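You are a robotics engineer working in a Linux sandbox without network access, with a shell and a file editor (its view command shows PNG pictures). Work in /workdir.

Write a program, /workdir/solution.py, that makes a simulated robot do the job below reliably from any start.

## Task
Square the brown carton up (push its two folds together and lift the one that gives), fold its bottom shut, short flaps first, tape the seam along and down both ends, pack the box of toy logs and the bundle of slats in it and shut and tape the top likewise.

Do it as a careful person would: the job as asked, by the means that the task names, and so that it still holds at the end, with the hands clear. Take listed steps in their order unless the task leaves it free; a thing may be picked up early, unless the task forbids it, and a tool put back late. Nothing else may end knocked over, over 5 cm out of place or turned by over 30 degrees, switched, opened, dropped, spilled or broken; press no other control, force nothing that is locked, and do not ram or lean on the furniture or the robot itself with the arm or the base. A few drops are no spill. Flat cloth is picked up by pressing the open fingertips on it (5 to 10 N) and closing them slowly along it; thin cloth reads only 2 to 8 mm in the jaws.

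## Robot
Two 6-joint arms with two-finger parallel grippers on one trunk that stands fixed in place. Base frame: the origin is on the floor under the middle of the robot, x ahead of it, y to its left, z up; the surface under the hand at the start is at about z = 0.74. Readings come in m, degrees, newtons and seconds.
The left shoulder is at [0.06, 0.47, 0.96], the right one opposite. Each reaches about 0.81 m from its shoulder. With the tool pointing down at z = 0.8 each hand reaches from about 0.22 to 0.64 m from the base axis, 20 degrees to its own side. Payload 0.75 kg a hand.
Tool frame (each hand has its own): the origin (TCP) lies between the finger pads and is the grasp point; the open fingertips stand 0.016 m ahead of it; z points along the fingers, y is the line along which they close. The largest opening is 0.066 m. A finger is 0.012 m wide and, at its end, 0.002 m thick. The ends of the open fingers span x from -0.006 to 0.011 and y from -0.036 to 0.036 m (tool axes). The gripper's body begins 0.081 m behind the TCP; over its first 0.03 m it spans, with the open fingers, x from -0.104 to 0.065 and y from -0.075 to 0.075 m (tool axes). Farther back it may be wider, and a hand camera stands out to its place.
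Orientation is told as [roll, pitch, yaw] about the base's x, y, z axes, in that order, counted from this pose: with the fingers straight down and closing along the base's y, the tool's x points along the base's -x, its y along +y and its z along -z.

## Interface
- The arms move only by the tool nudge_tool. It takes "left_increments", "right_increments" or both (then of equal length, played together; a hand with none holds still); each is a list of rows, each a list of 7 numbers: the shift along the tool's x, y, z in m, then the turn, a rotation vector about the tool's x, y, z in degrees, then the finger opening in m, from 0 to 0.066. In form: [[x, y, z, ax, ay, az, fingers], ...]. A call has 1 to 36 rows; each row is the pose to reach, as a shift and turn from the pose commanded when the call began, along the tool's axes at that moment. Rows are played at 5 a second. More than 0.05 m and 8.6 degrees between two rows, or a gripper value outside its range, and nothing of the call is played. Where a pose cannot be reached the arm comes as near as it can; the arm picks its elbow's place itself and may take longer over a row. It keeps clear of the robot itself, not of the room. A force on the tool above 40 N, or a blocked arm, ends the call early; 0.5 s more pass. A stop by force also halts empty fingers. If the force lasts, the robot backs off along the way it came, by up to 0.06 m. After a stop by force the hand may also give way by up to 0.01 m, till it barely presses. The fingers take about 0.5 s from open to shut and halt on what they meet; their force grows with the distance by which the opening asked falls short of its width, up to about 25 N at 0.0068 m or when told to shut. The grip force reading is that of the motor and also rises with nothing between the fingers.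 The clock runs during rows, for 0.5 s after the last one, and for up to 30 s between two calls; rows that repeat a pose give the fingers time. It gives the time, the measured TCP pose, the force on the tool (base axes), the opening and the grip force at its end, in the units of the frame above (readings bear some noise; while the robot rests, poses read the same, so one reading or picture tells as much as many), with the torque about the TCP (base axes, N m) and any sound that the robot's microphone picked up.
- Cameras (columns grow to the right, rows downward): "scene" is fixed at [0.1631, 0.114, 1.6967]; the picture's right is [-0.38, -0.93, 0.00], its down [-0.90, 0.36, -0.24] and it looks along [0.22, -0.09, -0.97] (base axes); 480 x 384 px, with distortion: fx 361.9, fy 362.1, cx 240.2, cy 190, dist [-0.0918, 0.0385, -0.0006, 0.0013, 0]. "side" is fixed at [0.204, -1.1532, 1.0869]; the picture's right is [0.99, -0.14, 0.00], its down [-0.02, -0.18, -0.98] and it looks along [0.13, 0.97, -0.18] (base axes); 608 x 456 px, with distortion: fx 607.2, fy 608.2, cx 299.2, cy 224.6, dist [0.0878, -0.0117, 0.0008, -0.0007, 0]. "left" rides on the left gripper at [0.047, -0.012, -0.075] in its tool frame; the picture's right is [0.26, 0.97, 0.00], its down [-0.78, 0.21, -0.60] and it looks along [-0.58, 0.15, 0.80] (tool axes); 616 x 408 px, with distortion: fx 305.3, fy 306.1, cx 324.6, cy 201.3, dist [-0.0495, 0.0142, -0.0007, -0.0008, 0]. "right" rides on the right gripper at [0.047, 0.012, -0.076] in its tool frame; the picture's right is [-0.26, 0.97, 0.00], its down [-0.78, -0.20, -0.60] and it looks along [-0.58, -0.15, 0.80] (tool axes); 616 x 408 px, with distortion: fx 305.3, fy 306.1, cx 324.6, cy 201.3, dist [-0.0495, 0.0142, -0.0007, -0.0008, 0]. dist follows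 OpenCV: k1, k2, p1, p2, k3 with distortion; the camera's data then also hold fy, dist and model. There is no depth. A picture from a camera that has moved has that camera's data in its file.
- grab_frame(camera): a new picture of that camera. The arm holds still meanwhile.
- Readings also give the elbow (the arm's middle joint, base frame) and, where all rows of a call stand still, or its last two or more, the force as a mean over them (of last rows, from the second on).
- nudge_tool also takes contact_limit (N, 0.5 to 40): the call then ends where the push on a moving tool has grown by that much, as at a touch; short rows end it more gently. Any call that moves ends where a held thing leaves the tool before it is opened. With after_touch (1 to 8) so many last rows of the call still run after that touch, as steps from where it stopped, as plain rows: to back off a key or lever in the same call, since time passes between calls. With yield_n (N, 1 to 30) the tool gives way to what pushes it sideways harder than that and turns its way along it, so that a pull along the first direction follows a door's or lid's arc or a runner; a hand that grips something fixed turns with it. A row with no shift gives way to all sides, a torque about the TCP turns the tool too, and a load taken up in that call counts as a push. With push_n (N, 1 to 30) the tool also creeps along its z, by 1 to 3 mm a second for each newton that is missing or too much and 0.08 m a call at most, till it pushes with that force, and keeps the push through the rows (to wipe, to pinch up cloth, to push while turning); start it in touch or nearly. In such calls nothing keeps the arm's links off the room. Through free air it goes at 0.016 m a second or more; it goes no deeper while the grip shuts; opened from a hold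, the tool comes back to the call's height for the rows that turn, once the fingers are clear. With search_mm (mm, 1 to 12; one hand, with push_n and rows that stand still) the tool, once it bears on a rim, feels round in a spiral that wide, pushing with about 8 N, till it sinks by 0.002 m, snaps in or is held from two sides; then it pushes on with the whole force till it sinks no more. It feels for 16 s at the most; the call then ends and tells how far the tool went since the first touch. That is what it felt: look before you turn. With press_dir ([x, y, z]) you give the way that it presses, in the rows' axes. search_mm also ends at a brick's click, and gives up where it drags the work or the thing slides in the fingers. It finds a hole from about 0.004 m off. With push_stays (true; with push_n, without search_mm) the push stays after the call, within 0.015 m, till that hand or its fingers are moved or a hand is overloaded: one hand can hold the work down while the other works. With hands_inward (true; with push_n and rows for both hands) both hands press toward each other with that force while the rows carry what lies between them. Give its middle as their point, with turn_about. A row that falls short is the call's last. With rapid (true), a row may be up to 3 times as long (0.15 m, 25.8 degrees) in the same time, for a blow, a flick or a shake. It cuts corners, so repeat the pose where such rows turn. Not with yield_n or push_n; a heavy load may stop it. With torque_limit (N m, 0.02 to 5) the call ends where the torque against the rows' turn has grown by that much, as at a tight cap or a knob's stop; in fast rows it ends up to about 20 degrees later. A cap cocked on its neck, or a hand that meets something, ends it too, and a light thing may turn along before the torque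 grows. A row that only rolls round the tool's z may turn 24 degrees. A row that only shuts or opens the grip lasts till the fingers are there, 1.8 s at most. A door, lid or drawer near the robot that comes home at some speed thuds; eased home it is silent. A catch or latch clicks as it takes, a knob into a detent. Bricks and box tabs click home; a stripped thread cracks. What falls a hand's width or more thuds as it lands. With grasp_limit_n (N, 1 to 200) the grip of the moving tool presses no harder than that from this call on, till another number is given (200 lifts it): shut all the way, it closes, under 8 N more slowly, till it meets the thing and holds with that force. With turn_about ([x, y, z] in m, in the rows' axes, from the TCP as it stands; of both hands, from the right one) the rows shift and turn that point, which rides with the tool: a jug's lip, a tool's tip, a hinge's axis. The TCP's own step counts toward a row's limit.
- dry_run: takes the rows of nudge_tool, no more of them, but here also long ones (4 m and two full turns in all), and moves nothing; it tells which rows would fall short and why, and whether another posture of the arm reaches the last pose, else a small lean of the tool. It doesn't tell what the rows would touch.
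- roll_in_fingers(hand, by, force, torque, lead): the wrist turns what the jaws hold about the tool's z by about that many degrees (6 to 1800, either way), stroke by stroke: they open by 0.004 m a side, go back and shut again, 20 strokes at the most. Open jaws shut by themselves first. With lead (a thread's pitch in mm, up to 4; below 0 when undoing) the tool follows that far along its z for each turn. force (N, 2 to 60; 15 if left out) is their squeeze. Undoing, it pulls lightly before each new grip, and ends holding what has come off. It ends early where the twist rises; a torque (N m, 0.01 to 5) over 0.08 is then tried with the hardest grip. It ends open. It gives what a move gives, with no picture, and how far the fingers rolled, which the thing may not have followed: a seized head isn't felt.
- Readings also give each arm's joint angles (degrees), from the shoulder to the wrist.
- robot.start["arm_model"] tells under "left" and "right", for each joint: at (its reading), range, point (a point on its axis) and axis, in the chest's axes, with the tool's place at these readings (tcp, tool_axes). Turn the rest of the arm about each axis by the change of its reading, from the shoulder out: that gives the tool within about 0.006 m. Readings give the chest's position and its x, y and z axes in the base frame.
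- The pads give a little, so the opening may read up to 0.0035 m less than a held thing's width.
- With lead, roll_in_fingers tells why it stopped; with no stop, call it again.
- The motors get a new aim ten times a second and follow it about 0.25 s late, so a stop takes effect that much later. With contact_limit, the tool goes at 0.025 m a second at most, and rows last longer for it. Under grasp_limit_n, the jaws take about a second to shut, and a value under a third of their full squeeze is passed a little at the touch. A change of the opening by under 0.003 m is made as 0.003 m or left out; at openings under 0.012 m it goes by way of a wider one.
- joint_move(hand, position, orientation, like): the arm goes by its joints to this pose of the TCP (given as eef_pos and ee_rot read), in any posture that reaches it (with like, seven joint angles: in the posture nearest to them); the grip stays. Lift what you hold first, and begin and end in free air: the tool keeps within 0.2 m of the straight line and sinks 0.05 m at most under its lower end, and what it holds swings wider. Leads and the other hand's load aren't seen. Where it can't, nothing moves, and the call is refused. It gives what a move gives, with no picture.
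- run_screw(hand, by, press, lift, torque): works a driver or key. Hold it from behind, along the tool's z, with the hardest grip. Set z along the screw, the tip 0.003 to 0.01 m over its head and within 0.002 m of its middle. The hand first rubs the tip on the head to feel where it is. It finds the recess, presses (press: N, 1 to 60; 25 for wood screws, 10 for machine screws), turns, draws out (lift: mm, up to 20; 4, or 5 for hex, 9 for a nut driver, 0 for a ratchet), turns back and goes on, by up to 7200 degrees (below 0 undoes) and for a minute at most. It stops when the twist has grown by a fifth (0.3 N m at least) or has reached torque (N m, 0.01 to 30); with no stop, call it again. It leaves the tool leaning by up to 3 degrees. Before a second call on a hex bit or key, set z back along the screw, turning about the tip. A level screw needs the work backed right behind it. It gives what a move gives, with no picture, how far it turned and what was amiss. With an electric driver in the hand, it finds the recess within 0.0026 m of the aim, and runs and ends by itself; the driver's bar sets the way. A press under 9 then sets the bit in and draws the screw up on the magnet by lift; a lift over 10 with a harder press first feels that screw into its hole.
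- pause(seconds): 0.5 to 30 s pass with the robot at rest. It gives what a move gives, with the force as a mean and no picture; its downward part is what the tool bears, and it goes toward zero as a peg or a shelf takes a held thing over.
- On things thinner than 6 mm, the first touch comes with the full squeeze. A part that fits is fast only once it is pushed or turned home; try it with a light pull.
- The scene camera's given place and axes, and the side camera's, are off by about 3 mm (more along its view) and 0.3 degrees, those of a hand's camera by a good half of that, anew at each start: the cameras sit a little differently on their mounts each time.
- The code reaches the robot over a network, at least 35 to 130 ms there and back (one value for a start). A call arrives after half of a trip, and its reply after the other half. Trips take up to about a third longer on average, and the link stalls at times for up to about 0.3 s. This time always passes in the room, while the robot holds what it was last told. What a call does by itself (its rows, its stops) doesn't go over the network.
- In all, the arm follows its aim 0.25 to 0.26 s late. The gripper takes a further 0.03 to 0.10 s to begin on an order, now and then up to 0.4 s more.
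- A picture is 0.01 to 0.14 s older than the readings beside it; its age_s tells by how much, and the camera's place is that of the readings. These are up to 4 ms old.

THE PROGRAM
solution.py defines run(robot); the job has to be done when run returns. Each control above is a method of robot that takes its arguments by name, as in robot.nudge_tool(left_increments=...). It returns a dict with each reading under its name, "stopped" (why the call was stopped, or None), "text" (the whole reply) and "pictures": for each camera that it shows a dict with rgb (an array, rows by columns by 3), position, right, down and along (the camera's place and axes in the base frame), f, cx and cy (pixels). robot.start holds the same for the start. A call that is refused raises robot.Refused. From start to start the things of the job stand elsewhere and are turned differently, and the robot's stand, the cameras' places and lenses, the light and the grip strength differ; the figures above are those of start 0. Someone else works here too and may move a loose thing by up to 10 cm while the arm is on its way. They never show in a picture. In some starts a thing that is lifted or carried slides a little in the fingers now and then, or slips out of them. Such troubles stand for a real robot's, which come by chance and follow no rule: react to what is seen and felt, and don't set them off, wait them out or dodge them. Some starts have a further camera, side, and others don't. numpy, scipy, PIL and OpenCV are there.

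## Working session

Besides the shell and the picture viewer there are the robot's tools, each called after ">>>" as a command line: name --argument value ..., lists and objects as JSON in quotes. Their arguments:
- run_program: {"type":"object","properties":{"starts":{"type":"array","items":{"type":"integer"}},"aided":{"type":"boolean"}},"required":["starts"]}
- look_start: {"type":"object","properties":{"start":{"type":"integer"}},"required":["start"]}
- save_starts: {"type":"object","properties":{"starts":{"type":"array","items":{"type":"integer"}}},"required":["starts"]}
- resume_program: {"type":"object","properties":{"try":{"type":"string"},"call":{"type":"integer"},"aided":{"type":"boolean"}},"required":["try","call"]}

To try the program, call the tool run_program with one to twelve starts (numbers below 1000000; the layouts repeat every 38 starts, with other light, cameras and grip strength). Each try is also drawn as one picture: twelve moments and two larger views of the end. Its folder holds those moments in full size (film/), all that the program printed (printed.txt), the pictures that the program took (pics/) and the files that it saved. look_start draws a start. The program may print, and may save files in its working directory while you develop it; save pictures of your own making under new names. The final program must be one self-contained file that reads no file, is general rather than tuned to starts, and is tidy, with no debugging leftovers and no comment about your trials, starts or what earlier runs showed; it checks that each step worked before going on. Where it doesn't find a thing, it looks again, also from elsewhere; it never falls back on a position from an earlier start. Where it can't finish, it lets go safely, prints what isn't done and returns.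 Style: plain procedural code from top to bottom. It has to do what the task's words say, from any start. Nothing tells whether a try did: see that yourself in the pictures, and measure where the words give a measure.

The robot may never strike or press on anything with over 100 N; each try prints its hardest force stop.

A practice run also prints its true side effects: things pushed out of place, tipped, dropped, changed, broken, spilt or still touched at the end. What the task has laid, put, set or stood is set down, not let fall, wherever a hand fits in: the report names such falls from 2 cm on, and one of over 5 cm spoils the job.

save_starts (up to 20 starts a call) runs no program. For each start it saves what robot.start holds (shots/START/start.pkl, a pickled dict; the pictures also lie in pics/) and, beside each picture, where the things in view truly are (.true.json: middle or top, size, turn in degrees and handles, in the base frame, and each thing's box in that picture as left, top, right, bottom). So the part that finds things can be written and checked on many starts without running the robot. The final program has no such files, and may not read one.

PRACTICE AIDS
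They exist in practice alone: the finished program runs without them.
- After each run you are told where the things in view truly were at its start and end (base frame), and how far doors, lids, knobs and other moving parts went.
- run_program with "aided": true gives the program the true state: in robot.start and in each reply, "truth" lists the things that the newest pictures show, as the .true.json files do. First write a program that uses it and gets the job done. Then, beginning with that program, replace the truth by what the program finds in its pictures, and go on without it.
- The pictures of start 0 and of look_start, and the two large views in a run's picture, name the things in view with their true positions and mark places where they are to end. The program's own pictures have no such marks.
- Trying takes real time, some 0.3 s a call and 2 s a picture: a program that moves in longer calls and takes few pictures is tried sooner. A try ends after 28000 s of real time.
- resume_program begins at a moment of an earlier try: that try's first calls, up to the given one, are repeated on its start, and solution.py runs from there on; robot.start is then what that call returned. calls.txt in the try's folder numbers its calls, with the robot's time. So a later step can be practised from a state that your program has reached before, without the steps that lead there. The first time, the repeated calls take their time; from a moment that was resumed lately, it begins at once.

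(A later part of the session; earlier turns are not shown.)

```bash
cd /workdir; cat src/job.py
```

```text
TABLE = 0.74
TIP_FRONT, TIP_END, TIP_BACK = (np.array([x, 0, 0.016]) for x in (-0.001, 0.0045, 0.008))
ROLLER = np.array([0.2325, -0.0345, 0])
GUN_MIDDLE = np.array([0.094, 0.018, 0])
GUN_GRIP = (np.array([0.036, 0, -0.011]), aim(0, 55, 180))
GUN_UPRIGHT = np.array([[0, 0, 1.0], [0, 1, 0], [-1, 0, 0]])
WORK_HEADING = 128


def spot(box, along, across=0, height=0):
    """A point given in mm to the left of, behind and above the reference point of a carton (point, heading)."""
    return box[0] + (level(box[1]) * along + level(box[1] - 90) * across + UP * height) / 1000


def inward(h, box):
    return box[1] + 90 - 90 * SIDE[h]


def from_end(h, box, along, across, height, opening=66, dip=45, part=TIP_BACK):
    """A hand that comes from its own end of the carton, its fingertips that many mm from the middle."""
    return at(spot(box, -SIDE[h] * along, across, height), aim(inward(h, box), dip), part, opening / 1000)


def raised(box, z):
    return np.array([box[0][0], box[0][1], z]), box[1]


def folding_pose(h, flat, wall, push, shift):
    """Where a hand holds its fold of the flat carton when the short walls have risen to the given angle."""
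    sin, cos = np.sin(np.radians(wall)), np.cos(np.radians(wall))
    slide = np.interp(wall, [20, 75], [0, shift])
    if h == "left":
        dip = np.interp(wall, [10, 60, 90], [72, 64, 42])
        rise = np.interp(wall, [60, 90], [0, 26])
        return from_end(h, flat, 105 + 4 * sin - slide - push / 2 - rise * cos / sin, 0,
                        12 * np.cos(np.radians(dip)) + rise, 55, dip, TIP_FRONT)
    radius = np.interp(wall, [20, 60, 90], [140, 135, 125])
    return from_end(h, flat, 105 + 4 * sin + slide - push / 2 + radius * cos, 0, 4 + radius * sin, 55,
                    np.interp(wall, [20, 90], [75, 55]), TIP_FRONT)


def shearing_pose(tube, wall, radius):
    sin, cos = np.sin(np.radians(wall)), np.cos(np.radians(wall))
    return from_end("right", tube, 105 + radius * cos + 8 * sin, 0, 4 + radius * sin - 8 * cos, 55,
                    np.interp(wall, [90, 130], [58, 75]), TIP_FRONT)


def square_up(flat):
    """Pushes the two folds together, lifts the right one and bends the creases over until they stay square."""
    shift = 45
    ready = {h: folding_pose(h, flat, 2, -30, shift) for h in HANDS}
    for h in HANDS:
        jump(h, shifted(ready[h], UP * 0.15), ready[h])
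    both(lambda h: shifted(ready[h], UP * 0.02))
    both(lambda h: ready[h], step=0.005)
    for steps in ([(2, 0), (2, 20), (2, 30), (6, 30), (12, 30), (20, 25)], [(30, 15), (45, 8), (60, 4), (75, 0), (90, 0)]):
        both(lambda h: [folding_pose(h, flat, wall, push, shift) for wall, push in steps], step=0.005)
        watch("square")
    slid = (where("left", TIP_FRONT) - flat[0]) @ level(flat[1]) * 1000 - 109
    tube = (spot(flat, slid), flat[1])
    move(left=from_end("left", tube, 190, 0, 170, 66, 45), step=0.02)
    move(right=[shearing_pose(tube, wall, 131) for wall in (95, 105, 115, 125, 135, 138)], step=0.005)
    watch("over")
    move(right=[shearing_pose(tube, *w) for w in ((130, 134), (110, 134), (100, 138), (90, 141), (80, 145))], step=0.006)
    move(right=from_end("right", tube, 190, 0, 190, 66, 50), step=0.02)
    return tube


def clamp_pose(h, box, spin, dip, gap):
    """The shut left hand is a pivot on its end wall; the open right hand is spun about the carton's long axis."""
    if h == "left":
        axes = aim(min(box[1] - 180, -80), np.interp(box[0][2] - TABLE, [0.06, 0.11], [38, 30]), 45)
        return at(spot(box, 112 + gap), axes, TIP_END, 0.0)
    axes = turn(level(box[1]), spin) @ aim(inward(h, box), dip)
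    return at(spot(box, -109 - gap - 5.5 * abs(np.sin(np.radians(dip)))), axes, TIP_END, OPEN)


def carrying_path(h, start, goal, spins, dips, lift, swerve):
    """From the grip at the start up, round and down to the grip at the goal."""
    path = [clamp_pose(h, start, spins[0], dips[0], -12)]
    for t in np.linspace(0, 1, 13):
        box = (start[0] + (goal[0] - start[0]) * t, start[1] + (goal[1] - start[1]) * t + swerve * np.sin(np.pi * t))
        path.append(clamp_pose(h, raised(box, lift), np.interp(t, [0, 1], spins), np.interp(t, [0, 1], dips), -12))
    return path + [clamp_pose(h, goal, spins[1], dips[1], -12)]


def carry(start, goal, spins, dips, lift, swerve):
    """Clamps the carton between its end walls, turns it about its long axis and sets it down."""
    ready = {h: clamp_pose(h, start, spins[0], dips[0], 25) for h in HANDS}
    path = {h: carrying_path(h, start, goal, spins, dips, lift, swerve) for h in HANDS}
    for h in HANDS:
        jump(h, shifted(ready[h], UP * 0.16), ready[h], *path[h])
    both(lambda h: ready[h], step=0.02)
    both(lambda h: path[h][0], step=0.005)
    watch("clamped")
    both(lambda h: path[h][1], step=0.012, swing=5)
    watch("lifted")
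    both(lambda h: path[h][2:8], step=0.012, swing=5)
    watch("half")
    both(lambda h: path[h][8:-1], step=0.012, swing=5)
    watch("turned")
    both(lambda h: path[h][-1], step=0.006)
    both(lambda h: clamp_pose(h, goal, spins[1], dips[1], 25), step=0.008)
    both(lambda h: shifted(clamp_pose(h, goal, spins[1], dips[1], 40), UP * 0.2), step=0.025)


def stand_up(tube, place):
    carry(raised(tube, TABLE + 0.089), (spot(place, 0, 15, 114), place[1]), (30, 120), (32, -38), TABLE + 0.18, -5)


def turn_over(box, place):
    carry(raised(box, TABLE + 0.111), raised(place, TABLE + 0.054), (182, -2), (-40, 40), TABLE + 0.195, -6)


def slide(box, place, height):
    carry(raised(box, height), raised(place, height), (0, 0), (42, 42), height, 0)


def astride(h, lid, finger, along, across, height, roll, opening, newtons=0, dip=45):
    """A hand astride the long flap on its left, placed by its inner (-1) or outer (1) fingertip."""
    part = np.array([0.008 if finger < 0 else 0.002, finger * opening / 2000, 0.016])
    point = spot(lid, -SIDE[h] * along, -SIDE[h] * across, height)
    return pressing(at(point, aim(inward(h, lid), dip, roll), part, opening / 1000), newtons)


def fold_short_flaps(lid, depth):
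    """Pushes each short flap in with two fingertips, which also keeps the carton square."""
    def path(*rows):
        return lambda h: [pressing(from_end(h, lid, along, 0, z, 56), newtons) for along, z, newtons in rows]
    for h in HANDS:
        jump(h, *path((170, 110, 0), (135, 50, 0))(h), astride(h, lid, -1, 89, 32, -10, 90, 66))
    both(path((135, 50, 0)), step=0.02)
    both(path((107, 50, 0), (87, 42, 0), (77, 24, 1), (77, 5, 4), (82, -depth, 7)), step=0.006)
    watch("short")
    both(path((82, 10, 0), (100, 35, 0), (135, 50, 0)), step=0.012)


def fold_long_flaps(lid):
    """One finger of each hand keeps a short flap down while the other rolls a long flap over it."""
    def path(finger, *rows):
        return lambda h: [astride(h, lid, finger, *row) for row in rows]
    both(path(-1, (135, 34, 50, 0, 66), (100, 34, 40, 0, 66), (86, 32, 24, 15, 66)), step=0.015)
    both(path(-1, (86, 32, 5, 25, 66, 2), (89, 32, -10, 30, 66, 10), (89, 32, -10, 40, 66, 20)), step=0.006)
    watch("pressed")
    both(path(-1, (89, 32, -8, 55, 66, 22), (89, 32, -7, 65, 66, 22), (89, 32, -6, 75, 62, 22), (89, 32, -6, 90, 52, 22)),
         step=0.003, swing=3)
    watch("rolled")
    for h in HANDS[::-1]:
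        move(**{h: path(1, (53, 33, 28, 90, 48, 9, 55), (55, 34, 27, 90, 48, 6, 65), (58, 34, 26, 90, 54, 6, 72),
                        (62, 35, 24, 90, 66, 6, 74))(h)}, step=0.004, swing=3)
        watch("out")
        move(**{h: astride(h, lid, 1, 62, 34, 2, 90, 66, 14, 74)}, step=0.005)
        watch("down")
    move(left=[astride("left", lid, 1, 62, 36, 45, 90, 66, 0, 74), astride("left", lid, 1, 70, 36, 75, 90, 66, 0, 65),
               from_end("left", lid, 70, 12, 75, dip=50), from_end("left", lid, 60, 12, 50, dip=50)], step=0.015)
    move(left=[from_end("left", lid, 58, 10, 25, dip=50), pressing(from_end("left", lid, 58, 3, 2, dip=50), 14)], step=0.006)
    move(right=[astride("right", lid, 1, 62, 34, 30, 90, 66, 0, 74), astride("right", lid, 1, 160, 32, 100, 90, 66, 0, 60)], step=0.015)
    watch("shut")


def gun_pose(lid, along, height, lean, across=0):
    """The tool pose for the gun's roller at that place over the seam, its handle leaning ahead by lean degrees."""
    grip, axes = S["gun"]
    gun = turn(UP, lid[1] + 90) @ turn(X, lean) @ GUN_UPRIGHT
    return spot(lid, along, across, height) + gun @ (grip - ROLLER), gun @ axes


def handle_pose(gun, grip):
    return gun[0] + turn(UP, gun[1]) @ grip[0], turn(UP, gun[1]) @ grip[1]


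def take_gun(gun):
    hold = handle_pose(gun, GUN_GRIP)
    move(right=(np.array([0.40, -0.42, 1.02]), None, OPEN))
    jump("right", shifted(hold, UP * 0.2), hold)
    move(right=[shifted(hold, UP * 0.08), hold], step=0.014)
    move(right=[(*hold, 0.0)] * 4)
    S["gun"] = GUN_GRIP
    S["load"]["right"] = GUN_GRIP[1].T @ (GUN_MIDDLE - GUN_GRIP[0])
    move(right=shifted(hold, UP * 0.10), step=0.012)
    move(right=shifted(hold, UP * 0.30), step=0.025)


def lay_gun_down(gun):
    hold = handle_pose(gun, S["gun"])
    jump("right", shifted(hold, UP * 0.25), hold)
    move(right=[shifted(hold, UP * 0.05)], step=0.02)
    move(right=shifted(hold, UP * 0.002), step=0.005)
    S["load"]["right"] = None
    move(right=[(*hold, OPEN)] * 3 + [shifted(hold, UP * 0.2)], step=0.02)


def side_hold(lid, height):
    return at(spot(lid, 35, 56, height), aim(lid[1] + 132, 50), TIP_BACK, 0.0)


def tape_seam(lid):
    """Rolls tape up the right end, along the seam and down the left end, and cuts it there."""
    def roll(*rows, **options):
        move(right=[gun_pose(lid, *row) for row in rows], **{"step": 0.005, "swing": 3, **options})
        watch("roll", lid)
    jump("right", *[gun_pose(lid, *w) for w in ((-175, 60, -25), (-145, -40, -48), (-110, 10, -25), (100, 0, -10), (104, -44, 65))])
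    S["gun"] = gun_in_hand()
    roll((-160, 10, -40), (-145, -40, -48), step=0.015, swing=4)
    S["gun"] = gun_in_hand()
    roll((-108, -40, -48))
    roll((-108, -15, -48), (-108, 5, -45), (-108, 17, -35))
    roll((-103, 16, -22), (-96, 10, -14), (-88, 2, -10), (-80, -2, -10), (-5, -2, -10))
    move(left=[from_end("left", lid, 60, 0, 30), from_end("left", lid, 80, 30, 40, 0), side_hold(lid, 40)], step=0.012, swing=5)
    move(left=side_hold(lid, -20), step=0.006)
    roll((90, -2, -10))
    roll((106, 0, 0), (116, -2, 10), (115, -4, 25), (112, 0, 65))
    roll((104, -2, 65), (104, -44, 65))
    roll((104, -43, 30))
    roll((135, -38, 22), (140, 50, 15), step=0.01)
    move(right=[gun_pose(lid, 60, 80, 0), gun_pose(lid, -170, 90, -20)], step=0.025)
    move(left=[side_hold(lid, 40), from_end("left", lid, 170, 0, 120, 66, 50)], step=0.02)


def splay_flaps(lid):
    """Bends the two long flaps outwards, so that a hand fits between them."""
    def pose(h, angle, radius=56, newtons=0):
        sin, cos = np.sin(np.radians(angle)), np.cos(np.radians(angle))
        return (*from_end(h, lid, 0, -SIDE[h] * (72 + radius * sin - 5 * cos), radius * cos + 4 * sin, 0, 56, TIP_END),
                -SIDE[h] * newtons * level(lid[1] - 90))
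    for h in HANDS:
        jump(h, from_end(h, lid, 150, -SIDE[h] * 50, 150, 0, 56), pose(h, -20, 110), pose(h, 45))
    both(lambda h: [from_end(h, lid, 0, -SIDE[h] * 50, z, 0, 56, TIP_END) for z in (110, 54)], step=0.015)
    both(lambda h: [pose(h, 0), *(pose(h, angle, 56, 4) for angle in (15, 30, 47))], step=0.005)
    watch("splay")
    both(lambda h: [pose(h, angle) for angle in (25, -5)], step=0.01)
    both(lambda h: [from_end(h, lid, along, -SIDE[h] * 60, z, 0, 56, TIP_END) for along, z in ((0, 110), (190, 160))], step=0.02)


def pack(name, box, floor):
    """Takes one of the goods from the table and sets it down in the carton."""
    (point, heading), (_, width, height) = find_goods(name), GOODS[name]
    rest = (floor - TABLE + height) * 1000 - 14
    way_in = [from_end("left", raised(box, TABLE), along, 0, z, 0, 59, TIP_END) for along, z in
              ((110, 215), (30, 205), (-24, 140), (-24, rest + 25), (-24, rest))]
    grip = np.array([point[0], point[1], TABLE + height - 0.014])
    holds = [at(grip + level(heading + flip) * 0.004, aim(heading + flip, 59), TIP_END) for flip in (0, 180)]
    holds = [hold for hold in holds if posture("left", [shifted(hold, UP * 0.08), hold]) is not None]
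    hold = min(holds, key=lambda hold: gap(hold, way_in[-1])[1])
    lifted = (hold[0] + UP * 0.15 - 0.04 * unit(hold[0] - shoulder("left")), hold[1])
    move(left=(S["cmd"]["left"][0], None, OPEN))
    jump("left", lifted, hold, lifted, *way_in)
    move(left=shifted(hold, UP * 0.05), step=0.02)
    move(left=hold, step=0.008)
    move(left=[(*hold, 0.0)] * 4)
    move(left=[shifted(hold, UP * 0.05), lifted, *way_in[:2]], step=0.02, swing=6)
    watch("over box")
    move(left=way_in[2:4], step=0.012, swing=3)
    watch("entering")
    move(left=shifted(way_in[-1], -UP * 0.003), step=0.006)
    watch("in box")
    loose = min(width + 0.016, OPEN)
    move(left=[(*way_in[-1][:2], loose)] * 3 + [(*pose[:2], loose) for pose in way_in[-2::-1]], step=0.016, swing=4)
    watch("packed")


GOODS = {"box of toy logs": (0.125, 0.052, 0.042), "bundle of slats": (0.15, 0.032, 0.03)}


def close_side(box, top):
    lid = raised(box, top)
    fold_short_flaps(lid, 12 if top > 0.87 else 3)
    fold_long_flaps(lid)
    gun = find_gun()
    take_gun(gun)
    tape_seam(raised(find_carton("shut", box), top + 0.002))
    lay_gun_down(gun)
```

```bash
cd /workdir; cat src/dev.py; cat exp/h1.py; cat tools/build.py; cat tools/fake.py
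```

```text
import json as _js, pickle as _pk, base64 as _b64, copy as _copy, traceback as _tb
np.set_printoptions(precision=4, suppress=True, linewidth=200)
_LOG = []
_OUT = open('log.txt', 'w')
def print(*a, end='\n'):
    _OUT.write(' '.join(map(str, a)) + end); _OUT.flush()
TRUTH = {}
def mm(v): return np.round(np.asarray(v) * 1000).astype(int)
class _Proxy:
    def __init__(s, robot, n0):
        s._r = robot; s._n = n0; s.start = robot.start; s.Refused = robot.Refused; s._pend = None
        s._truth(robot.start)
    def _truth(s, r):
        if 'truth' in r:
            TRUTH['_new'] = [t['name'] for t in r['truth']]
            for t in r['truth']: TRUTH[t['name']] = t
    def _snap(s):
        if _LOG: _LOG[-1]['S'] = _copy.deepcopy({k: v for k, v in S.items() if k != 'robot' and not k.startswith('_')})
    def _flush(s):
        if s._pend is None: return
        n, name, kw, r = s._pend; s._pend = None
        o = f"#{n} t{r['time_s']:.0f}"
        for h in HANDS:
            if h + '_increments' in kw or kw.get('hand') == h or name == 'pause':
                p = S['at'][h][0]
                o += f" | {h[0]} {mm(p)} e{mm(p-S['cmd'][h][0])} a{gap(S['at'][h],S['cmd'][h])[1]:.1f} F{np.round(r[h+'_ft_force']).astype(int)} w{r[h+'_gripper_width']*1000:.1f}"
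        known = ('time_s', 'left_', 'right_', 'chest', 'left joints', 'right joints', 'stops so far')
        ex = [l for l in r['text'].split('\n') if not l.startswith(known)]
        print(o.replace('  ', ' ').replace('[ ', '['), *ex)
    def __getattr__(s, name):
        def f(**kw):
            s._snap(); s._flush()
            s._n += 1
            r = getattr(s._r, name)(**kw)
            s._truth(r)
            for c, pc in r.get('pictures', {}).items():
                cv2.imwrite(f'p{s._n:04d}_{c}.png', pc['rgb'][..., ::-1])
                _js.dump({k: (np.asarray(v).tolist()) for k, v in pc.items() if k != 'rgb'}, open(f'p{s._n:04d}_{c}.json', 'w'))
            _LOG.append(dict(n=s._n, name=name, kw=kw, reply={k: v for k, v in r.items() if k not in ('pictures',)}))
            if 'time_s' in r: s._pend = (s._n, name, kw, r)
            return r
        return f
def say(*a):
    S['robot']._flush(); print(*a)
def tr(tag=''):
    o = tag + ' '
    sh = {'front': 'F', 'back': 'B', 'left': 'L', 'right': 'R', 'bottom': 'b', 'top': 't', 'wall': 'w', 'flap': ''}
    for n in sorted(TRUTH.get('_new', []), key=lambda n: n.split()[-2:][::-1] + n.split()[2:3]):
        t = TRUTH[n]
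        if 'now' in t and n.startswith('brown'): o += ''.join(sh[w] for w in n.split()[2:]) + f"={t[chr(110)+chr(111)+chr(119)]:g} "
    for n in ('brown carton', 'red tape gun'):
        if n in TRUTH.get('_new', []):
            t = TRUTH[n]; o += f"| {n[-6:]} {t['centre']} y{t['yaw']} t{t['tilt']} "
    say(o)
def snap(*cams):
    for c in cams or ('side',):
        look(c)
    tr(f"  pic {S['robot']._n}")
def run(robot):
    px = _Proxy(robot, _RESUME[0] if _RESUME else 0)
    try:
        if _RESUME:
            S.update(_pk.loads(_b64.b64decode(_RESUME[1]))); S['robot'] = px
        else:
            begin(px)
        start(); experiment()
    except Exception:
        px._flush(); print(_tb.format_exc())
    finally:
        px._snap(); px._flush()
        _pk.dump(_LOG, open('log.pkl', 'wb'))
OFFS = {2: ([0.08,0.19,-0.11,0.01,-0.07,2.12], [1.21,0.06,0.32,-4.25,-0.16,-0.96]),
        4: ([-1.57,-0.16,0.01,4.88,-0.73,-1.43], [-0.9,0.17,-0.2,1.37,0.14,2.24]),
        23: ([-0.01,-0.15,0.35,1.36,-0.97,1.38], [0.68,0.05,0.16,-3.13,1.49,-1.79])}
def known(s):
    for h, o in zip(HANDS, OFFS[s]): set_offsets(h, np.array(o))
CAM={'left':(np.array([0.047,-0.012,-0.075]),unit([-0.58,0.15,0.80])),'right':(np.array([0.047,0.012,-0.076]),unit([-0.58,-0.15,0.80]))}
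def view(h,target,R,dist,*g):
    o,a=CAM[h]; return (np.array(target)-R@(o+a*dist),R,*g)
def ang(tag=''):
    o=''
    for n in sorted(TRUTH['_new'],key=lambda n:n.split()[-2:][::-1]):
        if n.endswith('flap') or n.endswith('left wall'): o+=' '+''.join(w[0] for w in n.split()[2:4])+'=%.0f'%TRUTH[n]['now']
    return o
def watch(tag,lid=None):
    if not WATCH: return
    look(WATCH); 
    if lid is None: tr(f"  pic {S['robot']._n} {tag}")
    else:
        t=TRUTH['red tape gun']; hp=np.array(t['handles'][0]); R=S['at']['right'][1]@S['gun'][1].T
        d=R.T@(np.array(t['centre'])-hp); pry=heading_of(d)-10.8; piv=np.degrees(np.arctan2(d[2],d[0]))
        G=R@turn(UP,pry)@turn(Y,-piv); c,yaw=lid; f=lambda p:mm([(p-c)@level(yaw),(p-c)@level(yaw-90),(p-c)[2]])
        lean=np.degrees(np.arctan2(-G[:,0]@level(yaw),-G[2,0]))
        tr(f"  pic {S['robot']._n} roller {f(hp+G@ROLLER)} read {f(S['at']['right'][0]+R@(ROLLER-S['gun'][0]))} lean {lean:.0f} pry {pry:.0f} piv {piv:.0f}")
WATCH='scene'
def tr(tag=''):
    if not TRUTH: return
    o=tag+ang()
    for k,v in ((' lt=-0',''),(' rt=-0',''),(' lt=0',''),(' rt=0',''),(' ft=0',''),(' bt=0',''),(' ft=-0',''),(' bt=-0',''),(' lb=90',''),(' rb=90',''),(' fb=90',''),(' bb=90','')): o=o.replace(k,v)
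    c=carton()
    if c: o+=f" | C{mm(c[0])} y{c[1]:.0f}"
    say(o)
def carton():
    N=TRUTH.get('_new',[]); g=lambda n,k='centre':np.array(TRUTH[n][k],float)
    if 'brown carton' in N and 'brown carton back wall' in N:
        c=(g('brown carton')+g('brown carton back wall'))/2
        ax=[g(n,'axis') for n in N if n.endswith('flap') and ('front' in n or 'back' in n)]
        if ax: return c,heading_of(ax[0])%180
    if 'brown carton left wall' in N and 'brown carton right wall' in N:
        a,b=g('brown carton left wall'),g('brown carton right wall'); return (a+b)/2,heading_of(a-b)%180
def find_carton(state,box):
    look('scene'); tr('  find '+state); c=carton()
    return (np.array([c[0][0],c[0][1],TABLE]),c[1]) if c else box
def find_flat():
    look('scene'); t=TRUTH['brown carton']; return np.array([*t['centre'][:2],TABLE]),t['yaw']+180
def find_goods(name):
    look('scene'); t=TRUTH[name]; return np.array(t['centre']),t['yaw']
def find_gun():
    look('scene'); t=TRUTH['red tape gun']; return np.array(t['handles'][0]),t['yaw']
def gun_in_hand():
    look('scene'); t=TRUTH['red tape gun']; p,Rt=S['at']['right']; R=Rt@S['gun'][1].T; hp=np.array(t['handles'][0])
    d=R.T@(np.array(t['centre'])-hp); pry=heading_of(d)-10.8; piv=np.degrees(np.arctan2(d[2],d[0]))
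    if 'red tape gun' not in TRUTH['_new'] or abs(pry)>30: say('  gun unseen'); return S['gun']
    G=R@turn(UP,pry)@turn(Y,-piv); say('  gun pry %.1f piv %.1f'%(pry,piv),mm(G.T@(p-hp))); return G.T@(p-hp),G.T@Rt
def start():
    S.setdefault('load',{h:None for h in HANDS}); S.setdefault('push',{h:np.zeros(3) for h in HANDS})

def inspect(lid):
    for h in HANDS:
        R=aim(inward(h,lid),35 if lid[0][2]>0.87 else 55); pose=view(h,spot(lid,-SIDE[h]*109,0,-25),R,0.17 if lid[0][2]>0.87 else 0.15)
        jump(h,pose); look(h)
def experiment():
    global WATCH
    s=min((2,4,23),key=lambda s:abs({2:0.437,4:0.465,23:0.459}[s]-TRUTH['brown carton']['centre'][0])+abs({2:-0.01,4:-0.077,23:0.027}[s]-TRUTH['brown carton']['centre'][1]))
    known(s)
    work=(np.array([0.362,-0.13,TABLE]),132); packing=(np.array([0.367,-0.09,TABLE]),116)
    tube=square_up(find_flat())
    stand_up(find_carton('tube',tube),work)
    close_side(find_carton('up',work),0.902)
    turn_over(find_carton('up',work),packing)
    box=find_carton('open',packing)
    splay_flaps(raised(box,0.832))
    box=find_carton('open',packing)
    pack('box of toy logs',box,0.748)
    pack('bundle of slats',box,0.790)
    slide(find_carton('open',packing),work,TABLE+0.06)
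    close_side(find_carton('open',work),0.832)
    inspect(raised(work,0.834))
import sys,pickle,base64,glob,os
# build.py exp.py [try call]
src=''.join(open(f).read() for f in open('src/parts').read().split())
res='None'
if len(sys.argv)>2:
    d=glob.glob(f'runs/{int(sys.argv[2]):03d}_*')[0] if sys.argv[2].isdigit() else 'runs/'+sys.argv[2]
    L=pickle.load(open(d+'/log.pkl','rb'))
    n=int(sys.argv[3]) if len(sys.argv)>3 else L[-1]['n']
    e=[x for x in L if x['n']==n][0]
    res=repr((n,base64.b64encode(pickle.dumps(e['S'])).decode()))
    open('.resume','w').write(os.path.basename(d)[:3])
    print('resume',os.path.basename(d),n)
open('solution.py','w').write(src+f'_RESUME={res}\n'+open('src/dev.py').read()+open(sys.argv[1]).read())
compile(open('solution.py').read(),'solution.py','exec')
import sys,os,pickle,numpy as np
from scipy.spatial.transform import Rotation as Rot
src=open('solution.py').read(); st=pickle.load(open(f'shots/{sys.argv[1] if len(sys.argv)>1 else 2}/start.pkl','rb'))
os.makedirs('/tmp/fake',exist_ok=True); os.chdir('/tmp/fake'); G={}; exec(compile(src,'solution.py','exec'),G); S=G['S']
class F:
    Refused=Exception; start=st; t=0; rng={}
    def rep(s,**new):
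        r=dict(time_s=s.t,stopped=None,text='')
        for h in G['HANDS']:
            if h in new:
                q=new[h][0]; q=q+G['sag'](h,q); w=new[h][1]
                s.rng.setdefault(h,[]).append(q)
            else: q=S['joints'][h]; w=S['width'][h]
            p,R=G['forward'](h,q)
            r.update({h+'_eef_pos':p,h+'_ee_rot':Rot.from_matrix(R@G['TOOL_DOWN']).as_euler('xyz',degrees=True),h+'_joint angles':np.insert(q,2,0),h+'_ft_force':np.zeros(3),h+'_moment':np.zeros(3),h+'_gripper_width':w,h+'_grasp_force':0})
        return r
    def nudge_tool(s,**k):
        new={}
        for h in G['HANDS']:
            if h+'_increments' in k:
                p,R=S['sent'][h]; q=S['joints'][h]; last=np.zeros(7); rows=np.array(k[h+'_increments'])
                for r in rows:
                    if np.linalg.norm(r[:3]-last[:3])>0.05 or (Rot.from_rotvec(last[3:6],degrees=True).inv()*Rot.from_rotvec(r[3:6],degrees=True)).magnitude()>np.radians(8.6): print('ROW TOO LONG',h,r-last)
                    last=r; n=G['inverse'](h,p+R@r[:3],R@Rot.from_rotvec(r[3:6],degrees=True).as_matrix(),q)
                    if np.abs(n-q).max()>25: print('FAST JOINT',h,S['robot']._n,np.round(q),np.round(n))
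                    q=n
                new[h]=(q,r[6])
        s.t+=0.2*len(rows)+0.6; return s.rep(**new)
    def joint_move(s,hand,position,orientation,like):
        s.t+=2; return s.rep(**{hand:(G['inverse'](hand,np.array(position),Rot.from_euler('xyz',orientation,degrees=True).as_matrix()@G['TOOL_DOWN'],np.delete(like,2)),S['width'][hand])})
    def pause(s,seconds): s.t+=seconds; return s.rep()
    def grab_frame(s,camera): return dict(pictures={camera:st['pictures'].get(camera,st['pictures']['scene'])})
if G['_RESUME']:
    import glob; G['TRUTH']['_new']=[]
    for d in glob.glob('/workdir/runs/%s_*'%open('/workdir/.resume').read()):
        for e in pickle.load(open(d+'/log.pkl','rb')):
            if e['n']<=G['_RESUME'][0]:
                for t in e['reply'].get('truth',[]): G['TRUTH'][t['name']]=t
if not G["_RESUME"]:
    sys.path.insert(0,"/workdir/tools"); from lay import layout; G["TRUTH"].update(layout(sys.argv[1] if len(sys.argv)>1 else 2)); G["TRUTH"]["_new"]=[]
f=F(); G['run'](f); t=open('log.txt').read()
print('fake time %.0f'%f.t, t[t.index('Traceback'):][-700:] if 'Traceback' in t else 'ok')
for h,q in f.rng.items(): print(h,np.min(q,0).round(),np.max(q,0).round())
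```

```bash
cd /workdir; for f in plan design geo lay leaf3 pick show mont; do echo "=== $f"; cat tools/$f.py; done
```

```text
=== plan
"""offline reach and clearance check of the job's phases"""
import sys,pickle,numpy as np
sys.path.insert(0,'/workdir/tools')
from lay import layout
from scipy.spatial.transform import Rotation as Rot
np.set_printoptions(precision=3,suppress=True,linewidth=200)
G={}
exec(open('/workdir/src/core.py').read()+open('/workdir/src/job.py').read(),G); S=G['S']; globals().update({k:v for k,v in G.items() if k[0]!='_'})
st=pickle.load(open('/workdir/shots/2/start.pkl','rb'))
BODY=np.array([[x,y,z] for x in(-.03,.03) for y in(-.075,0,.075) for z in(-.081,-.14)]+[[x,y,z] for x in(-.104,) for y in(-.021,.021) for z in(-.081,-.12)]+[[.065,y,z] for y in(-.025,.025) for z in(-.075,-.11)]+[[x,y,-.2] for x in(-.035,.035) for y in(-.035,.035)])
class F:
    Refused=Exception; start=st
    def __init__(s): s.reset()
    def reset(s): s.t=0; s.q={h:[] for h in HANDS}; s.msg=[]; s.n=0
    def rep(s,**new):
        r=dict(time_s=s.t,stopped=None,text='')
        for h in HANDS:
            q,w=new.get(h,(S['joints'][h],S['width'][h]))
            p,R=forward(h,q)
            r.update({h+'_eef_pos':p,h+'_ee_rot':Rot.from_matrix(R@TOOL_DOWN).as_euler('xyz',degrees=True),h+'_joint angles':np.insert(q,2,0),h+'_ft_force':np.zeros(3),h+'_moment':np.zeros(3),h+'_gripper_width':w,h+'_grasp_force':0})
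        return r
    def joint_move(s,hand,position,orientation,like):
        q=np.delete(like,2); d=q-S['goal'][hand]; s.t+=2; s.n+=1
        if np.abs(d).max()>100: s.msg.append(f'jump {hand[0]} {d.round().astype(int)}')
        return s.rep(**{hand:(q,S['width'][hand])})
    def pause(s,seconds): s.t+=seconds; return s.rep()
f=F()
def play(rows,**o):
    new={}
    for h,r in rows.items():
        q0=S['goal'][h]; big=0
        for row in r: f.q[h].append(row[0]); big=max(big,np.abs(row[0]-q0).max()); q0=row[0]
        if big>22: f.msg.append(f'fast {h[0]} {big:.0f}')
        S['goal'][h],S['lead'][h],S['sent'][h],S['grip'][h],S['push'][h]=r[-1]; S['cmd'][h]=forward(h,S['goal'][h]); new[h]=(r[-1][0],r[-1][3])
    f.t+=0.2*len(r)+0.65*(len(r)//36+1); f.n+=len(r)//36+1
    return note(f.rep(**new))
G['play']=play; G['watch']=lambda *a:None
def pivoted(a=-13.5):
    g,R=GUN_GRIP; return g,turn(Y,a)@R
G['gun_in_hand']=pivoted
def phase(name,fn,*a,obst=None,quiet=False):
    f.reset(); err=''
    try: out=fn(*a)
    except G['Unfinished'] as e: err=' FAIL '+str(e); out=None
    o=f'{name:9s} t{f.t:3.0f}'
    res={}
    for h in HANDS:
        if not f.q[h]: continue
        q=np.array(f.q[h]); P=[forward(h,x) for x in q]
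        span=max(np.linalg.norm(p-HAND*R[:,2]-shoulder(h)) for p,R in P)
        pts=np.concatenate([p+BODY@R.T for p,R in P])
        m=np.minimum(q-JOINT_LOW,JOINT_HIGH-q).min(0)
        o+=f' | {h[0]} span{span*1000:.0f} room{m[[1,3,4,5]].round().astype(int)} q5min{np.abs(q[:,4]).min():.0f} z{pts[:,2].min()*1000:.0f}'
        deck=pts[pts[:,0]<0.185]
        if len(deck): o+=f' deck{(deck[:,2].min()-0.83)*1000:.0f}'
        for n,fn2 in (obst or {}).items():
            d=fn2(pts).min()
            if d<0.02: o+=f' {n}{d*1000:.0f}'
    if not quiet or err: print(o,*f.msg,err)
    return out
def boxdist(c,yaw,size):
    R=turn(UP,yaw); return lambda p:(np.abs((p-c)@R)-np.array(size)/2).max(1)
def obstacles(T,xl=None):
    o={}
    for n,k in (('box of toy logs','LOGS'),('bundle of slats','SLATS')):
        if n in T: o[k]=boxdist(np.array(T[n]['centre']),T[n]['yaw'],T[n]['size'])
    if 'red tape gun' in T:
        t=T['red tape gun']; c=np.array(t['handles'][0])+turn(UP,t['yaw'])@[0.128,0.025,0]
        o['ROLL']=lambda p:np.maximum(np.linalg.norm((p-c)[:,:2],axis=1)-0.053,p[:,2]-0.798)
    if xl: o['LEAF']=lambda p:np.where((p[:,2]<1.01)&(p[:,1]>-0.36)&(p[:,1]<0.2),(xl+0.6*(p[:,2]-0.74)-p[:,0])*0.86,1)
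    return o
def restart():
    begin(f)
if __name__=='__main__':
    cx,cy,yaw=map(float,sys.argv[1:4]); xl=float(sys.argv[4]); T=layout(2); ob=obstacles(T,xl)
    restart(); t=T['brown carton']; flat=(np.array([*t['centre'][:2],0.74]),t['yaw']+180)
    gun=(np.array(T['red tape gun']['handles'][0]),0); place=(np.array([cx,cy,0.74]),yaw)
    tube=phase('square',square_up,flat,obst=ob)
    phase('stand',stand_up,tube,place,obst=ob)
    for top in (0.902,0.83):
        lid=raised(place,top)
        phase('short',fold_short_flaps,lid,12,obst=ob); phase('long',fold_long_flaps,lid,obst=ob); phase('take',take_gun,gun); phase('tape',tape_seam,lid,obst=ob); phase('lay',lay_gun_down,gun)
        if top>0.9:
            phase('turn',turn_over,place,place,obst=ob); phase('splay',splay_flaps,raised(place,0.83),obst=ob)
            G['find_goods']=lambda n:(np.array(T[n]['centre']),T[n]['yaw'])
            phase('logs',pack,'box of toy logs',place,0.748); phase('slats',pack,'bundle of slats',place,0.79)
=== design
from plan import *
import collections
print(collections.Counter((c,p['model'],p['rgb'].shape) for s in range(38) for c,p in pickle.load(open(f'/workdir/shots/{s}/start.pkl','rb'))['pictures'].items() if c!='side'))
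restart(); rng=np.random.default_rng(0)
CAMP={'left':np.array([0.047,-0.012,-0.075]),'right':np.array([0.047,0.012,-0.076])}
c=np.array([0.70,-0.08,0.87]); e=unit([0.6,0,1]); P=np.array([c+Y*a+e*b for a in np.linspace(-.15,.15,5) for b in np.linspace(-.11,.11,4)])
def pose(h,x,y,z,roll):
    v=c-np.array([x,y,z]); return np.array([x,y,z]),aim(heading_of(v),-np.degrees(np.arcsin(unit(v)[2])),roll)@turn(Y,20)
def obs(h,q,x):
    p,R=forward(h,q+x[:6]); cp=p+R@(CAMP[h]+x[6:9]*1e-3); R=R@Rot.from_rotvec(x[9:12],degrees=True).as_matrix()
    a=unit([-.58,-.15*SIDE[h],.8]); u=unit(np.cross(a,X)); B=R@np.array([u,np.cross(a,u),a]).T
    Q=Rot.from_rotvec(x[15:18],degrees=True).apply(P-c)+c+x[12:15]*1e-3
    d=(Q-cp)@B; return 305*d[:,:2]/d[:,2:]
def jac(f,n): f0=f(np.zeros(n)); return np.array([(f(np.eye(n)[i]*1e-3)-f0).ravel()/1e-3 for i in range(n)]).T
C={}
for h in HANDS:
    C[h]=[]
    while len(C[h])<500:
        w=(rng.choice([.30,.34,.38,.42]),rng.choice([.12,.18,.24,.30,.36]) if h=='left' else -rng.choice([.16,.22,.28,.34,.40]),rng.choice([.92,.98,1.04,1.10,1.16]),rng.choice(range(-90,91,30)))
        p,R=pose(h,*w); q=inverse(h,p,R,np.array([30,10,80,0,80,30.]))
        if q is None or np.minimum(q-JOINT_LOW,JOINT_HIGH-q).min()<20 or abs(q[4])<18 or np.linalg.norm(p-HAND*R[:,2]-shoulder(h))>.56: continue
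        pts=p+BODY@R.T
        if np.maximum(pts[:,0]-0.2,pts[:,2]-0.83).min()<.05 or pts[:,2].min()<.86: continue
        uv=obs(h,q,np.zeros(18)); ok=np.repeat(np.abs(uv).max(1)<190,2)
        J=jac(lambda x:obs(h,q,x),18)[ok]/0.8; k=HANDS.index(h); F_=np.zeros((len(J),30)); F_[:,12*k:12*k+12]=J[:,:12]; F_[:,24:]=J[:,12:]
        C[h].append((w,q,F_.T@F_))
prior=np.diag(1/np.array(([1,.25,.3,3,1,1.7]+[1.7]*3+[.17]*3)*2+[50]*3+[5]*3)**2)
lid=(np.array([.362,-.13,.87]),132); S['gun']=pivoted(); W=np.zeros((30,30))
for h in HANDS:
    ps=[astride(h,lid,-1,89,32,0,r,66) for r in (0,90)]+[from_end(h,(np.array([.43,-.05,.74]),90),120,0,0,55,70)]
    for p in ps:
        q=posture(h,[p]); J=jac(lambda x:forward(h,q+x)[0]*1000,6); k=12*HANDS.index(h); W[k:k+6,k:k+6]+=J.T@J/6
def cost(sel): return np.sqrt(np.trace(W@np.linalg.inv(prior+sum(C[h][i][2] for h in HANDS for i in sel[h]))))
print('prior',cost({h:[] for h in HANDS}))
for K in (3,4,5):
    sel={h:list(range(K)) for h in HANDS}
    for it in range(3):
        for h in HANDS:
            for j in range(K):
                sel[h][j]=min(range(500),key=lambda i:cost({**sel,h:sel[h][:j]+[i]+sel[h][j+1:]}))
    print(K,round(cost(sel),2))
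    for h in HANDS: print('  ',[(tuple(map(float,C[h][i][0])),C[h][i][1].round().astype(int).tolist()) for i in sel[h]])
=== geo
import numpy as np, cv2, json, pickle
from PIL import Image
def load(png):
    p=json.load(open(png[:-4]+'.json')); p['rgb']=np.array(Image.open(png).convert('RGB')); return p
def project(p,P):
    P=np.asarray(P,float); d=P-np.array(p['position'])
    x=d@np.array(p['right']);y=d@np.array(p['down']);z=d@np.array(p['along'])
    zz=np.where(z>1e-3,z,np.nan)
    x=x/zz;y=y/zz
    k1,k2,p1,p2,k3=p.get('dist',[0]*5)
    r2=x*x+y*y; k=1+k1*r2+k2*r2**2+k3*r2**3
    xd=x*k+2*p1*x*y+p2*(r2+2*x*x); yd=y*k+p1*(r2+2*y*y)+2*p2*x*y
    return np.stack([p['f']*xd+p['cx'],p.get('fy',p['f'])*yd+p['cy']],-1)
def ray(p,uv):
    uv=np.asarray(uv,float).reshape(-1,1,2)
    K=np.array([[p['f'],0,p['cx']],[0,p.get('fy',p['f']),p['cy']],[0,0,1]])
    n=cv2.undistortPoints(uv,K,np.array(p.get('dist',[0]*5),float)).reshape(-1,2)
    return n[:,:1]*np.array(p['right'])+n[:,1:]*np.array(p['down'])+np.array(p['along'])
def onplane(p,uv,z):
    r=ray(p,uv); o=np.array(p['position']); return o+r*((z-o[2])/r[:,2:])
def ortho(p,z=0.745,x0=0.1,x1=0.9,y0=-0.7,y1=0.45,res=0.002,grid=True):
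    xs=np.arange(x1,x0,-res); ys=np.arange(y1,y0,-res)
    X,Y=np.meshgrid(xs,ys,indexing='ij')
    uv=project(p,np.stack([X,Y,np.full_like(X,z)],-1)).astype(np.float32)
    uv=np.nan_to_num(uv,nan=-1)
    im=cv2.remap(p['rgb'],uv[...,0],uv[...,1],cv2.INTER_CUBIC)
    if grid:
        for x in np.arange(np.ceil(x0*10)/10,x1,0.1):
            for y in np.arange(np.ceil(y0*10)/10,y1,0.1):
                cv2.drawMarker(im,(int(round((y1-y)/res)),int(round((x1-x)/res))),(255,255,0) if abs(y)>1e-6 else (0,255,255),cv2.MARKER_CROSS,5)
    return im
def truecam(d,n,cam):
    import glob
    if str(d).isdigit(): d=glob.glob(f'runs/{int(d):03d}_*')[0]
    p=load(f'{d}/p{n:04d}_{cam}.png')
    if cam in ('left','right'):
        S=[x for x in pickle.load(open(d+'/log.pkl','rb')) if x['n']==n][0]['S']
        (p0,r0),(p1,r1)=S['read'][cam],S['at'][cam]; M=r1@r0.T
        p['position']=p1+M@(np.array(p['position'])-p0)
        for k in ('right','down','along'): p[k]=M@np.array(p[k])
    return p
def gridview(p,z,x0,x1,y0,y1,res,step=0.02):
    im=ortho(p,z,x0,x1,y0,y1,res,False); im=(255*(im/255.)**0.65).astype(np.uint8)
    for x in np.arange(np.ceil(x0/step)*step,x1,step):
        for y in np.arange(np.ceil(y0/step)*step,y1,step):
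            cv2.circle(im,(int(round((y1-y)/res)),int(round((x1-x)/res))),1,(0,255,255),-1)
        cv2.putText(im,'%d'%round(x*1000),(0,int((x1-x)/res)+4),0,0.4,(255,255,0))
    for y in np.arange(np.ceil(y0/step)*step,y1,step): cv2.putText(im,'%d'%round(y*1000),(int((y1-y)/res)-14,10),0,0.35,(255,255,0))
    return im
=== lay
import json,glob,numpy as np
def layout(s):
    T={}
    for f in glob.glob(f'/workdir/shots/{s}/pics/*.true.json'):
        t=json.load(open(f))
        for x in (t if isinstance(t,list) else t['things']): T[x['name']]=x
    return T
if __name__=='__main__':
    for s in range(38):
        T=layout(s); f=lambda n:'%4d %4d %4d'%(T[n]['centre'][0]*1000,T[n]['centre'][1]*1000,T[n]['yaw']) if n in T else ' '*14
        print('%2d'%s,'|'.join(f(n) for n in ('brown carton','box of toy logs','bundle of slats','red tape gun','carton leaflet')),[n for n in T if not n.startswith(('brown','box of toy','bundle of sl','red tape','carton leaf'))])
=== leaf3
import sys; sys.path.insert(0,'tools')
from leaf import *
from kin import fk
np.set_printoptions(precision=2,suppress=True,linewidth=220)
D=pickle.load(open('tools/cal.pkl','rb'))
D=[o for o in D if len(o['uv'])>40]
for o in D:
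    h=o['h'];q=np.array(o['q'])[[0,1,3,4,5,6]]; o['q6']=q
    p0,R0,el,wr=fk(h,q,True); o['p0']=p0;o['R0']=R0
    J=[];T=[]
    for j in range(6):
        d=np.zeros(6);d[j]=0.01; p1,R1,e1,w1=fk(h,q+d,True)
        m=(0.7*(p1-0.12*R1[:,2]-0.015*R1[:,0]-p0+0.12*R0[:,2]+0.015*R0[:,0])+0.9*((e1+w1)/2-(el+wr)/2)+0.4*(e1-el))[2]/np.radians(0.01)*-9.8
        J.append(m)
    o['J']=np.array(J)
    oo,u,e=frame(o['s']); o['ab']=np.stack([(o['P']-oo)@u,(o['P']-oo)@e],1)[::6]; o['uv']=o['uv'][::6]
def model(o,x,g):
    dq=x[:6]+g[:6]*o['J']+g[6:12]*np.tanh(o['J']/0.02)
    p0,R0=o['p0'],o['R0']
    p1,R1=fk(o['h'],o['q6']+dq)
    pt=p1.copy();Rt=R1@R0.T
    R1=R1@Rot.from_rotvec(x[6:9],degrees=True).as_matrix(); p1=p1+R1@x[9:12]*0.001
    c=dict(o['cam']); Rd=R1@R0.T
    for k in('right','down','along'): c[k]=Rd@np.array(c[k])
    c['position']=p1+Rd@(np.array(c['position'])-p0)
    return c,pt-p0,Rt
ST=(2,4,23)
def pts(o,x):
    H=np.eye(3)+np.append(x[:8],0).reshape(3,3)*0.01*np.array([[1,1,.1],[1,1,.1],[3,3,1]])
    ab=np.c_[o['ab'],np.ones(len(o['ab']))]@H.T; ab=ab[:,:2]/ab[:,2:]
    oo,u,e=frame(o['s']); t=x[8]; n=np.cross(u,e); e=e*np.cos(t*.01)+n*np.sin(t*.01)
    k=ST.index(o['s']); y=x[9+4*k:13+4*k]
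    P=ab[:,:1]*u+ab[:,1:]*e
    return oo+Rot.from_rotvec([0,0,y[3]],degrees=True).apply(P)+y[:3]*0.001
for mode in (0,1,2):
    def parts(x,o):
        k=ST.index(o['s'])*2+(o['h']=='right')
        g=x[21:33]*np.repeat([mode>0,mode>1],6)
        return x[33+12*k:45+12*k],g
    def one(x,o): return project(model(o,*parts(x,o))[0],pts(o,x))-o['uv']
    def res(x):
        return np.concatenate([one(x,o).ravel() for o in D]+[x[:9]*0.1,x[9:21]*np.tile([2,2,2,6],3),x[21:33]*3,(x[33:].reshape(6,12)*np.repeat([0.5,0.5,10,1.5],3)).ravel()])
    from scipy.sparse import lil_matrix
    N=33+72; m=len(res(np.zeros(N))); sp=np.zeros((m,N),bool); i=0
    for o in D:
        k=ST.index(o['s'])*2+(o['h']=='right'); n=2*len(o['uv']); sp[i:i+n,:33]=1; sp[i:i+n,33+12*k:45+12*k]=1; i+=n
    sp[i:]=np.eye(N,dtype=bool)
    from scipy.optimize._numdiff import approx_derivative,group_columns
    gr=group_columns(sp)
    x=np.zeros(N)
    for it in range(6):
        f=res(x); Jm=approx_derivative(res,x,method='2-point',abs_step=1e-4,sparsity=(sp,gr)).toarray()
        w=np.ones(m) if it<2 else 1/np.sqrt(1+f*f); w[-N:]=1
        x=x-np.linalg.solve(Jm.T@(Jm*w[:,None]),Jm.T@(w*f))
    class r: cost=np.sum(np.sqrt(1+res(x)**2)-1)
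    print('mode',mode,'cost',r.cost,'leaf',x[:9],x[9:21],'\n flex',x[21:27],'bl',x[27:33])
    for s in ST:
      for h in('left','right'):
        O=[o for o in D if o['s']==s and o['h']==h]
        e=[np.linalg.norm(one(x,o).mean(0)) for o in O]; a,g=parts(x,O[0])
        E=np.array([model(o,a,g)[1] for o in O])*1000
        print(s,h,'px',np.round(np.mean(e),2),np.round(np.max(e),2),'dq',a[:6],'cam',a[6:12],'tcp',E.mean(0),E.std(0))
print(np.mean([o['J'] for o in D],0),np.std([o['J'] for o in D],0))
=== pick
from srch5 import *
box=(np.array([0.367,-0.09,0.74]),116)
def cart(p):
    d=(p-box[0])@turn(UP,box[1]); z=d[:,2]
    return np.max([np.abs(d[:,0])-0.111,np.abs(d[:,1])-0.075-0.3*np.clip(z-0.092,0,0.07),z-0.165],0)
for s in range(38):
    T=layout(s); o=f'{s:2d}'
    for name,floor in (('box of toy logs',0.748),('bundle of slats',0.79)):
        point,heading=np.array(T[name]['centre']),T[name]['yaw']; height=GOODS[name][2]; rest=(floor-TABLE+height)*1000-14
        way_in=[from_end("left",box,along,0,z,0,59,TIP_END) for along,z in ((110,215),(30,205),(-24,140),(-24,rest))]
        grip=np.array([point[0],point[1],TABLE+height-0.014]); rs=[]
        for flip in (0,180):
            hold=at(grip+level(heading+flip)*0.004,aim(heading+flip,59),TIP_END)
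            lifted=(hold[0]+UP*0.15-0.04*unit(hold[0]-shoulder("left")),hold[1])
            r=evalu('left',[lifted,shifted(hold,UP*.05),hold,shifted(hold,UP*.05),lifted],{'c':cart})
            if r:
                ok=posture('left',[lifted,hold,lifted,*way_in]) is not None
                rs.append('h%4d room%3d span%3d ob%3d %s'%(wrap(heading+flip),r[1]['room'],r[1]['span'],r[1]['ob'],'+' if ok else '-'))
        o+=' | '+' ; '.join(rs).ljust(34)
    print(o)
=== show
import sys,glob,os
sys.path.insert(0,os.path.dirname(__file__))
from mont import mont
# show.py run [cols scale] [first last] [cam]
d=glob.glob(f'runs/{int(sys.argv[1]):03d}_*')[0]
cols=int(sys.argv[2]) if len(sys.argv)>2 else 3; sc=float(sys.argv[3]) if len(sys.argv)>3 else 0.8
a,b=(int(sys.argv[4]),int(sys.argv[5])) if len(sys.argv)>5 else (0,99999)
cam=sys.argv[6] if len(sys.argv)>6 else '*'
fs=[f for f in sorted(glob.glob(d+f'/p[0-9]*_{cam}.png')) if a<=int(os.path.basename(f)[1:5])<=b]
crop=tuple(map(int,sys.argv[7].split(','))) if len(sys.argv)>7 else None
mont(fs,'v/a.png',cols,sc,[os.path.basename(f)[1:-4] for f in fs],crop)
=== mont
import sys
from PIL import Image, ImageDraw
def mont(files,out,cols=3,scale=1.0,labels=None,crop=None):
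    ims=[Image.open(f).convert('RGB') for f in files]
    if crop: ims=[i.crop(crop) for i in ims]
    ims=[i.resize((int(i.width*scale),int(i.height*scale)),Image.LANCZOS) for i in ims]
    w=max(i.width for i in ims);h=max(i.height for i in ims)
    rows=(len(ims)+cols-1)//cols
    M=Image.new('RGB',(w*cols,h*rows))
    for k,i in enumerate(ims):
        d=ImageDraw.Draw(i); d.text((3,3),labels[k] if labels else '/'.join(files[k].split('/')[-3:]),fill=(255,255,0))
        M.paste(i,((k%cols)*w,(k//cols)*h))
    M.save(out)
if __name__=='__main__':
    mont(sys.argv[4:],sys.argv[1],int(sys.argv[2]),float(sys.argv[3]))
```

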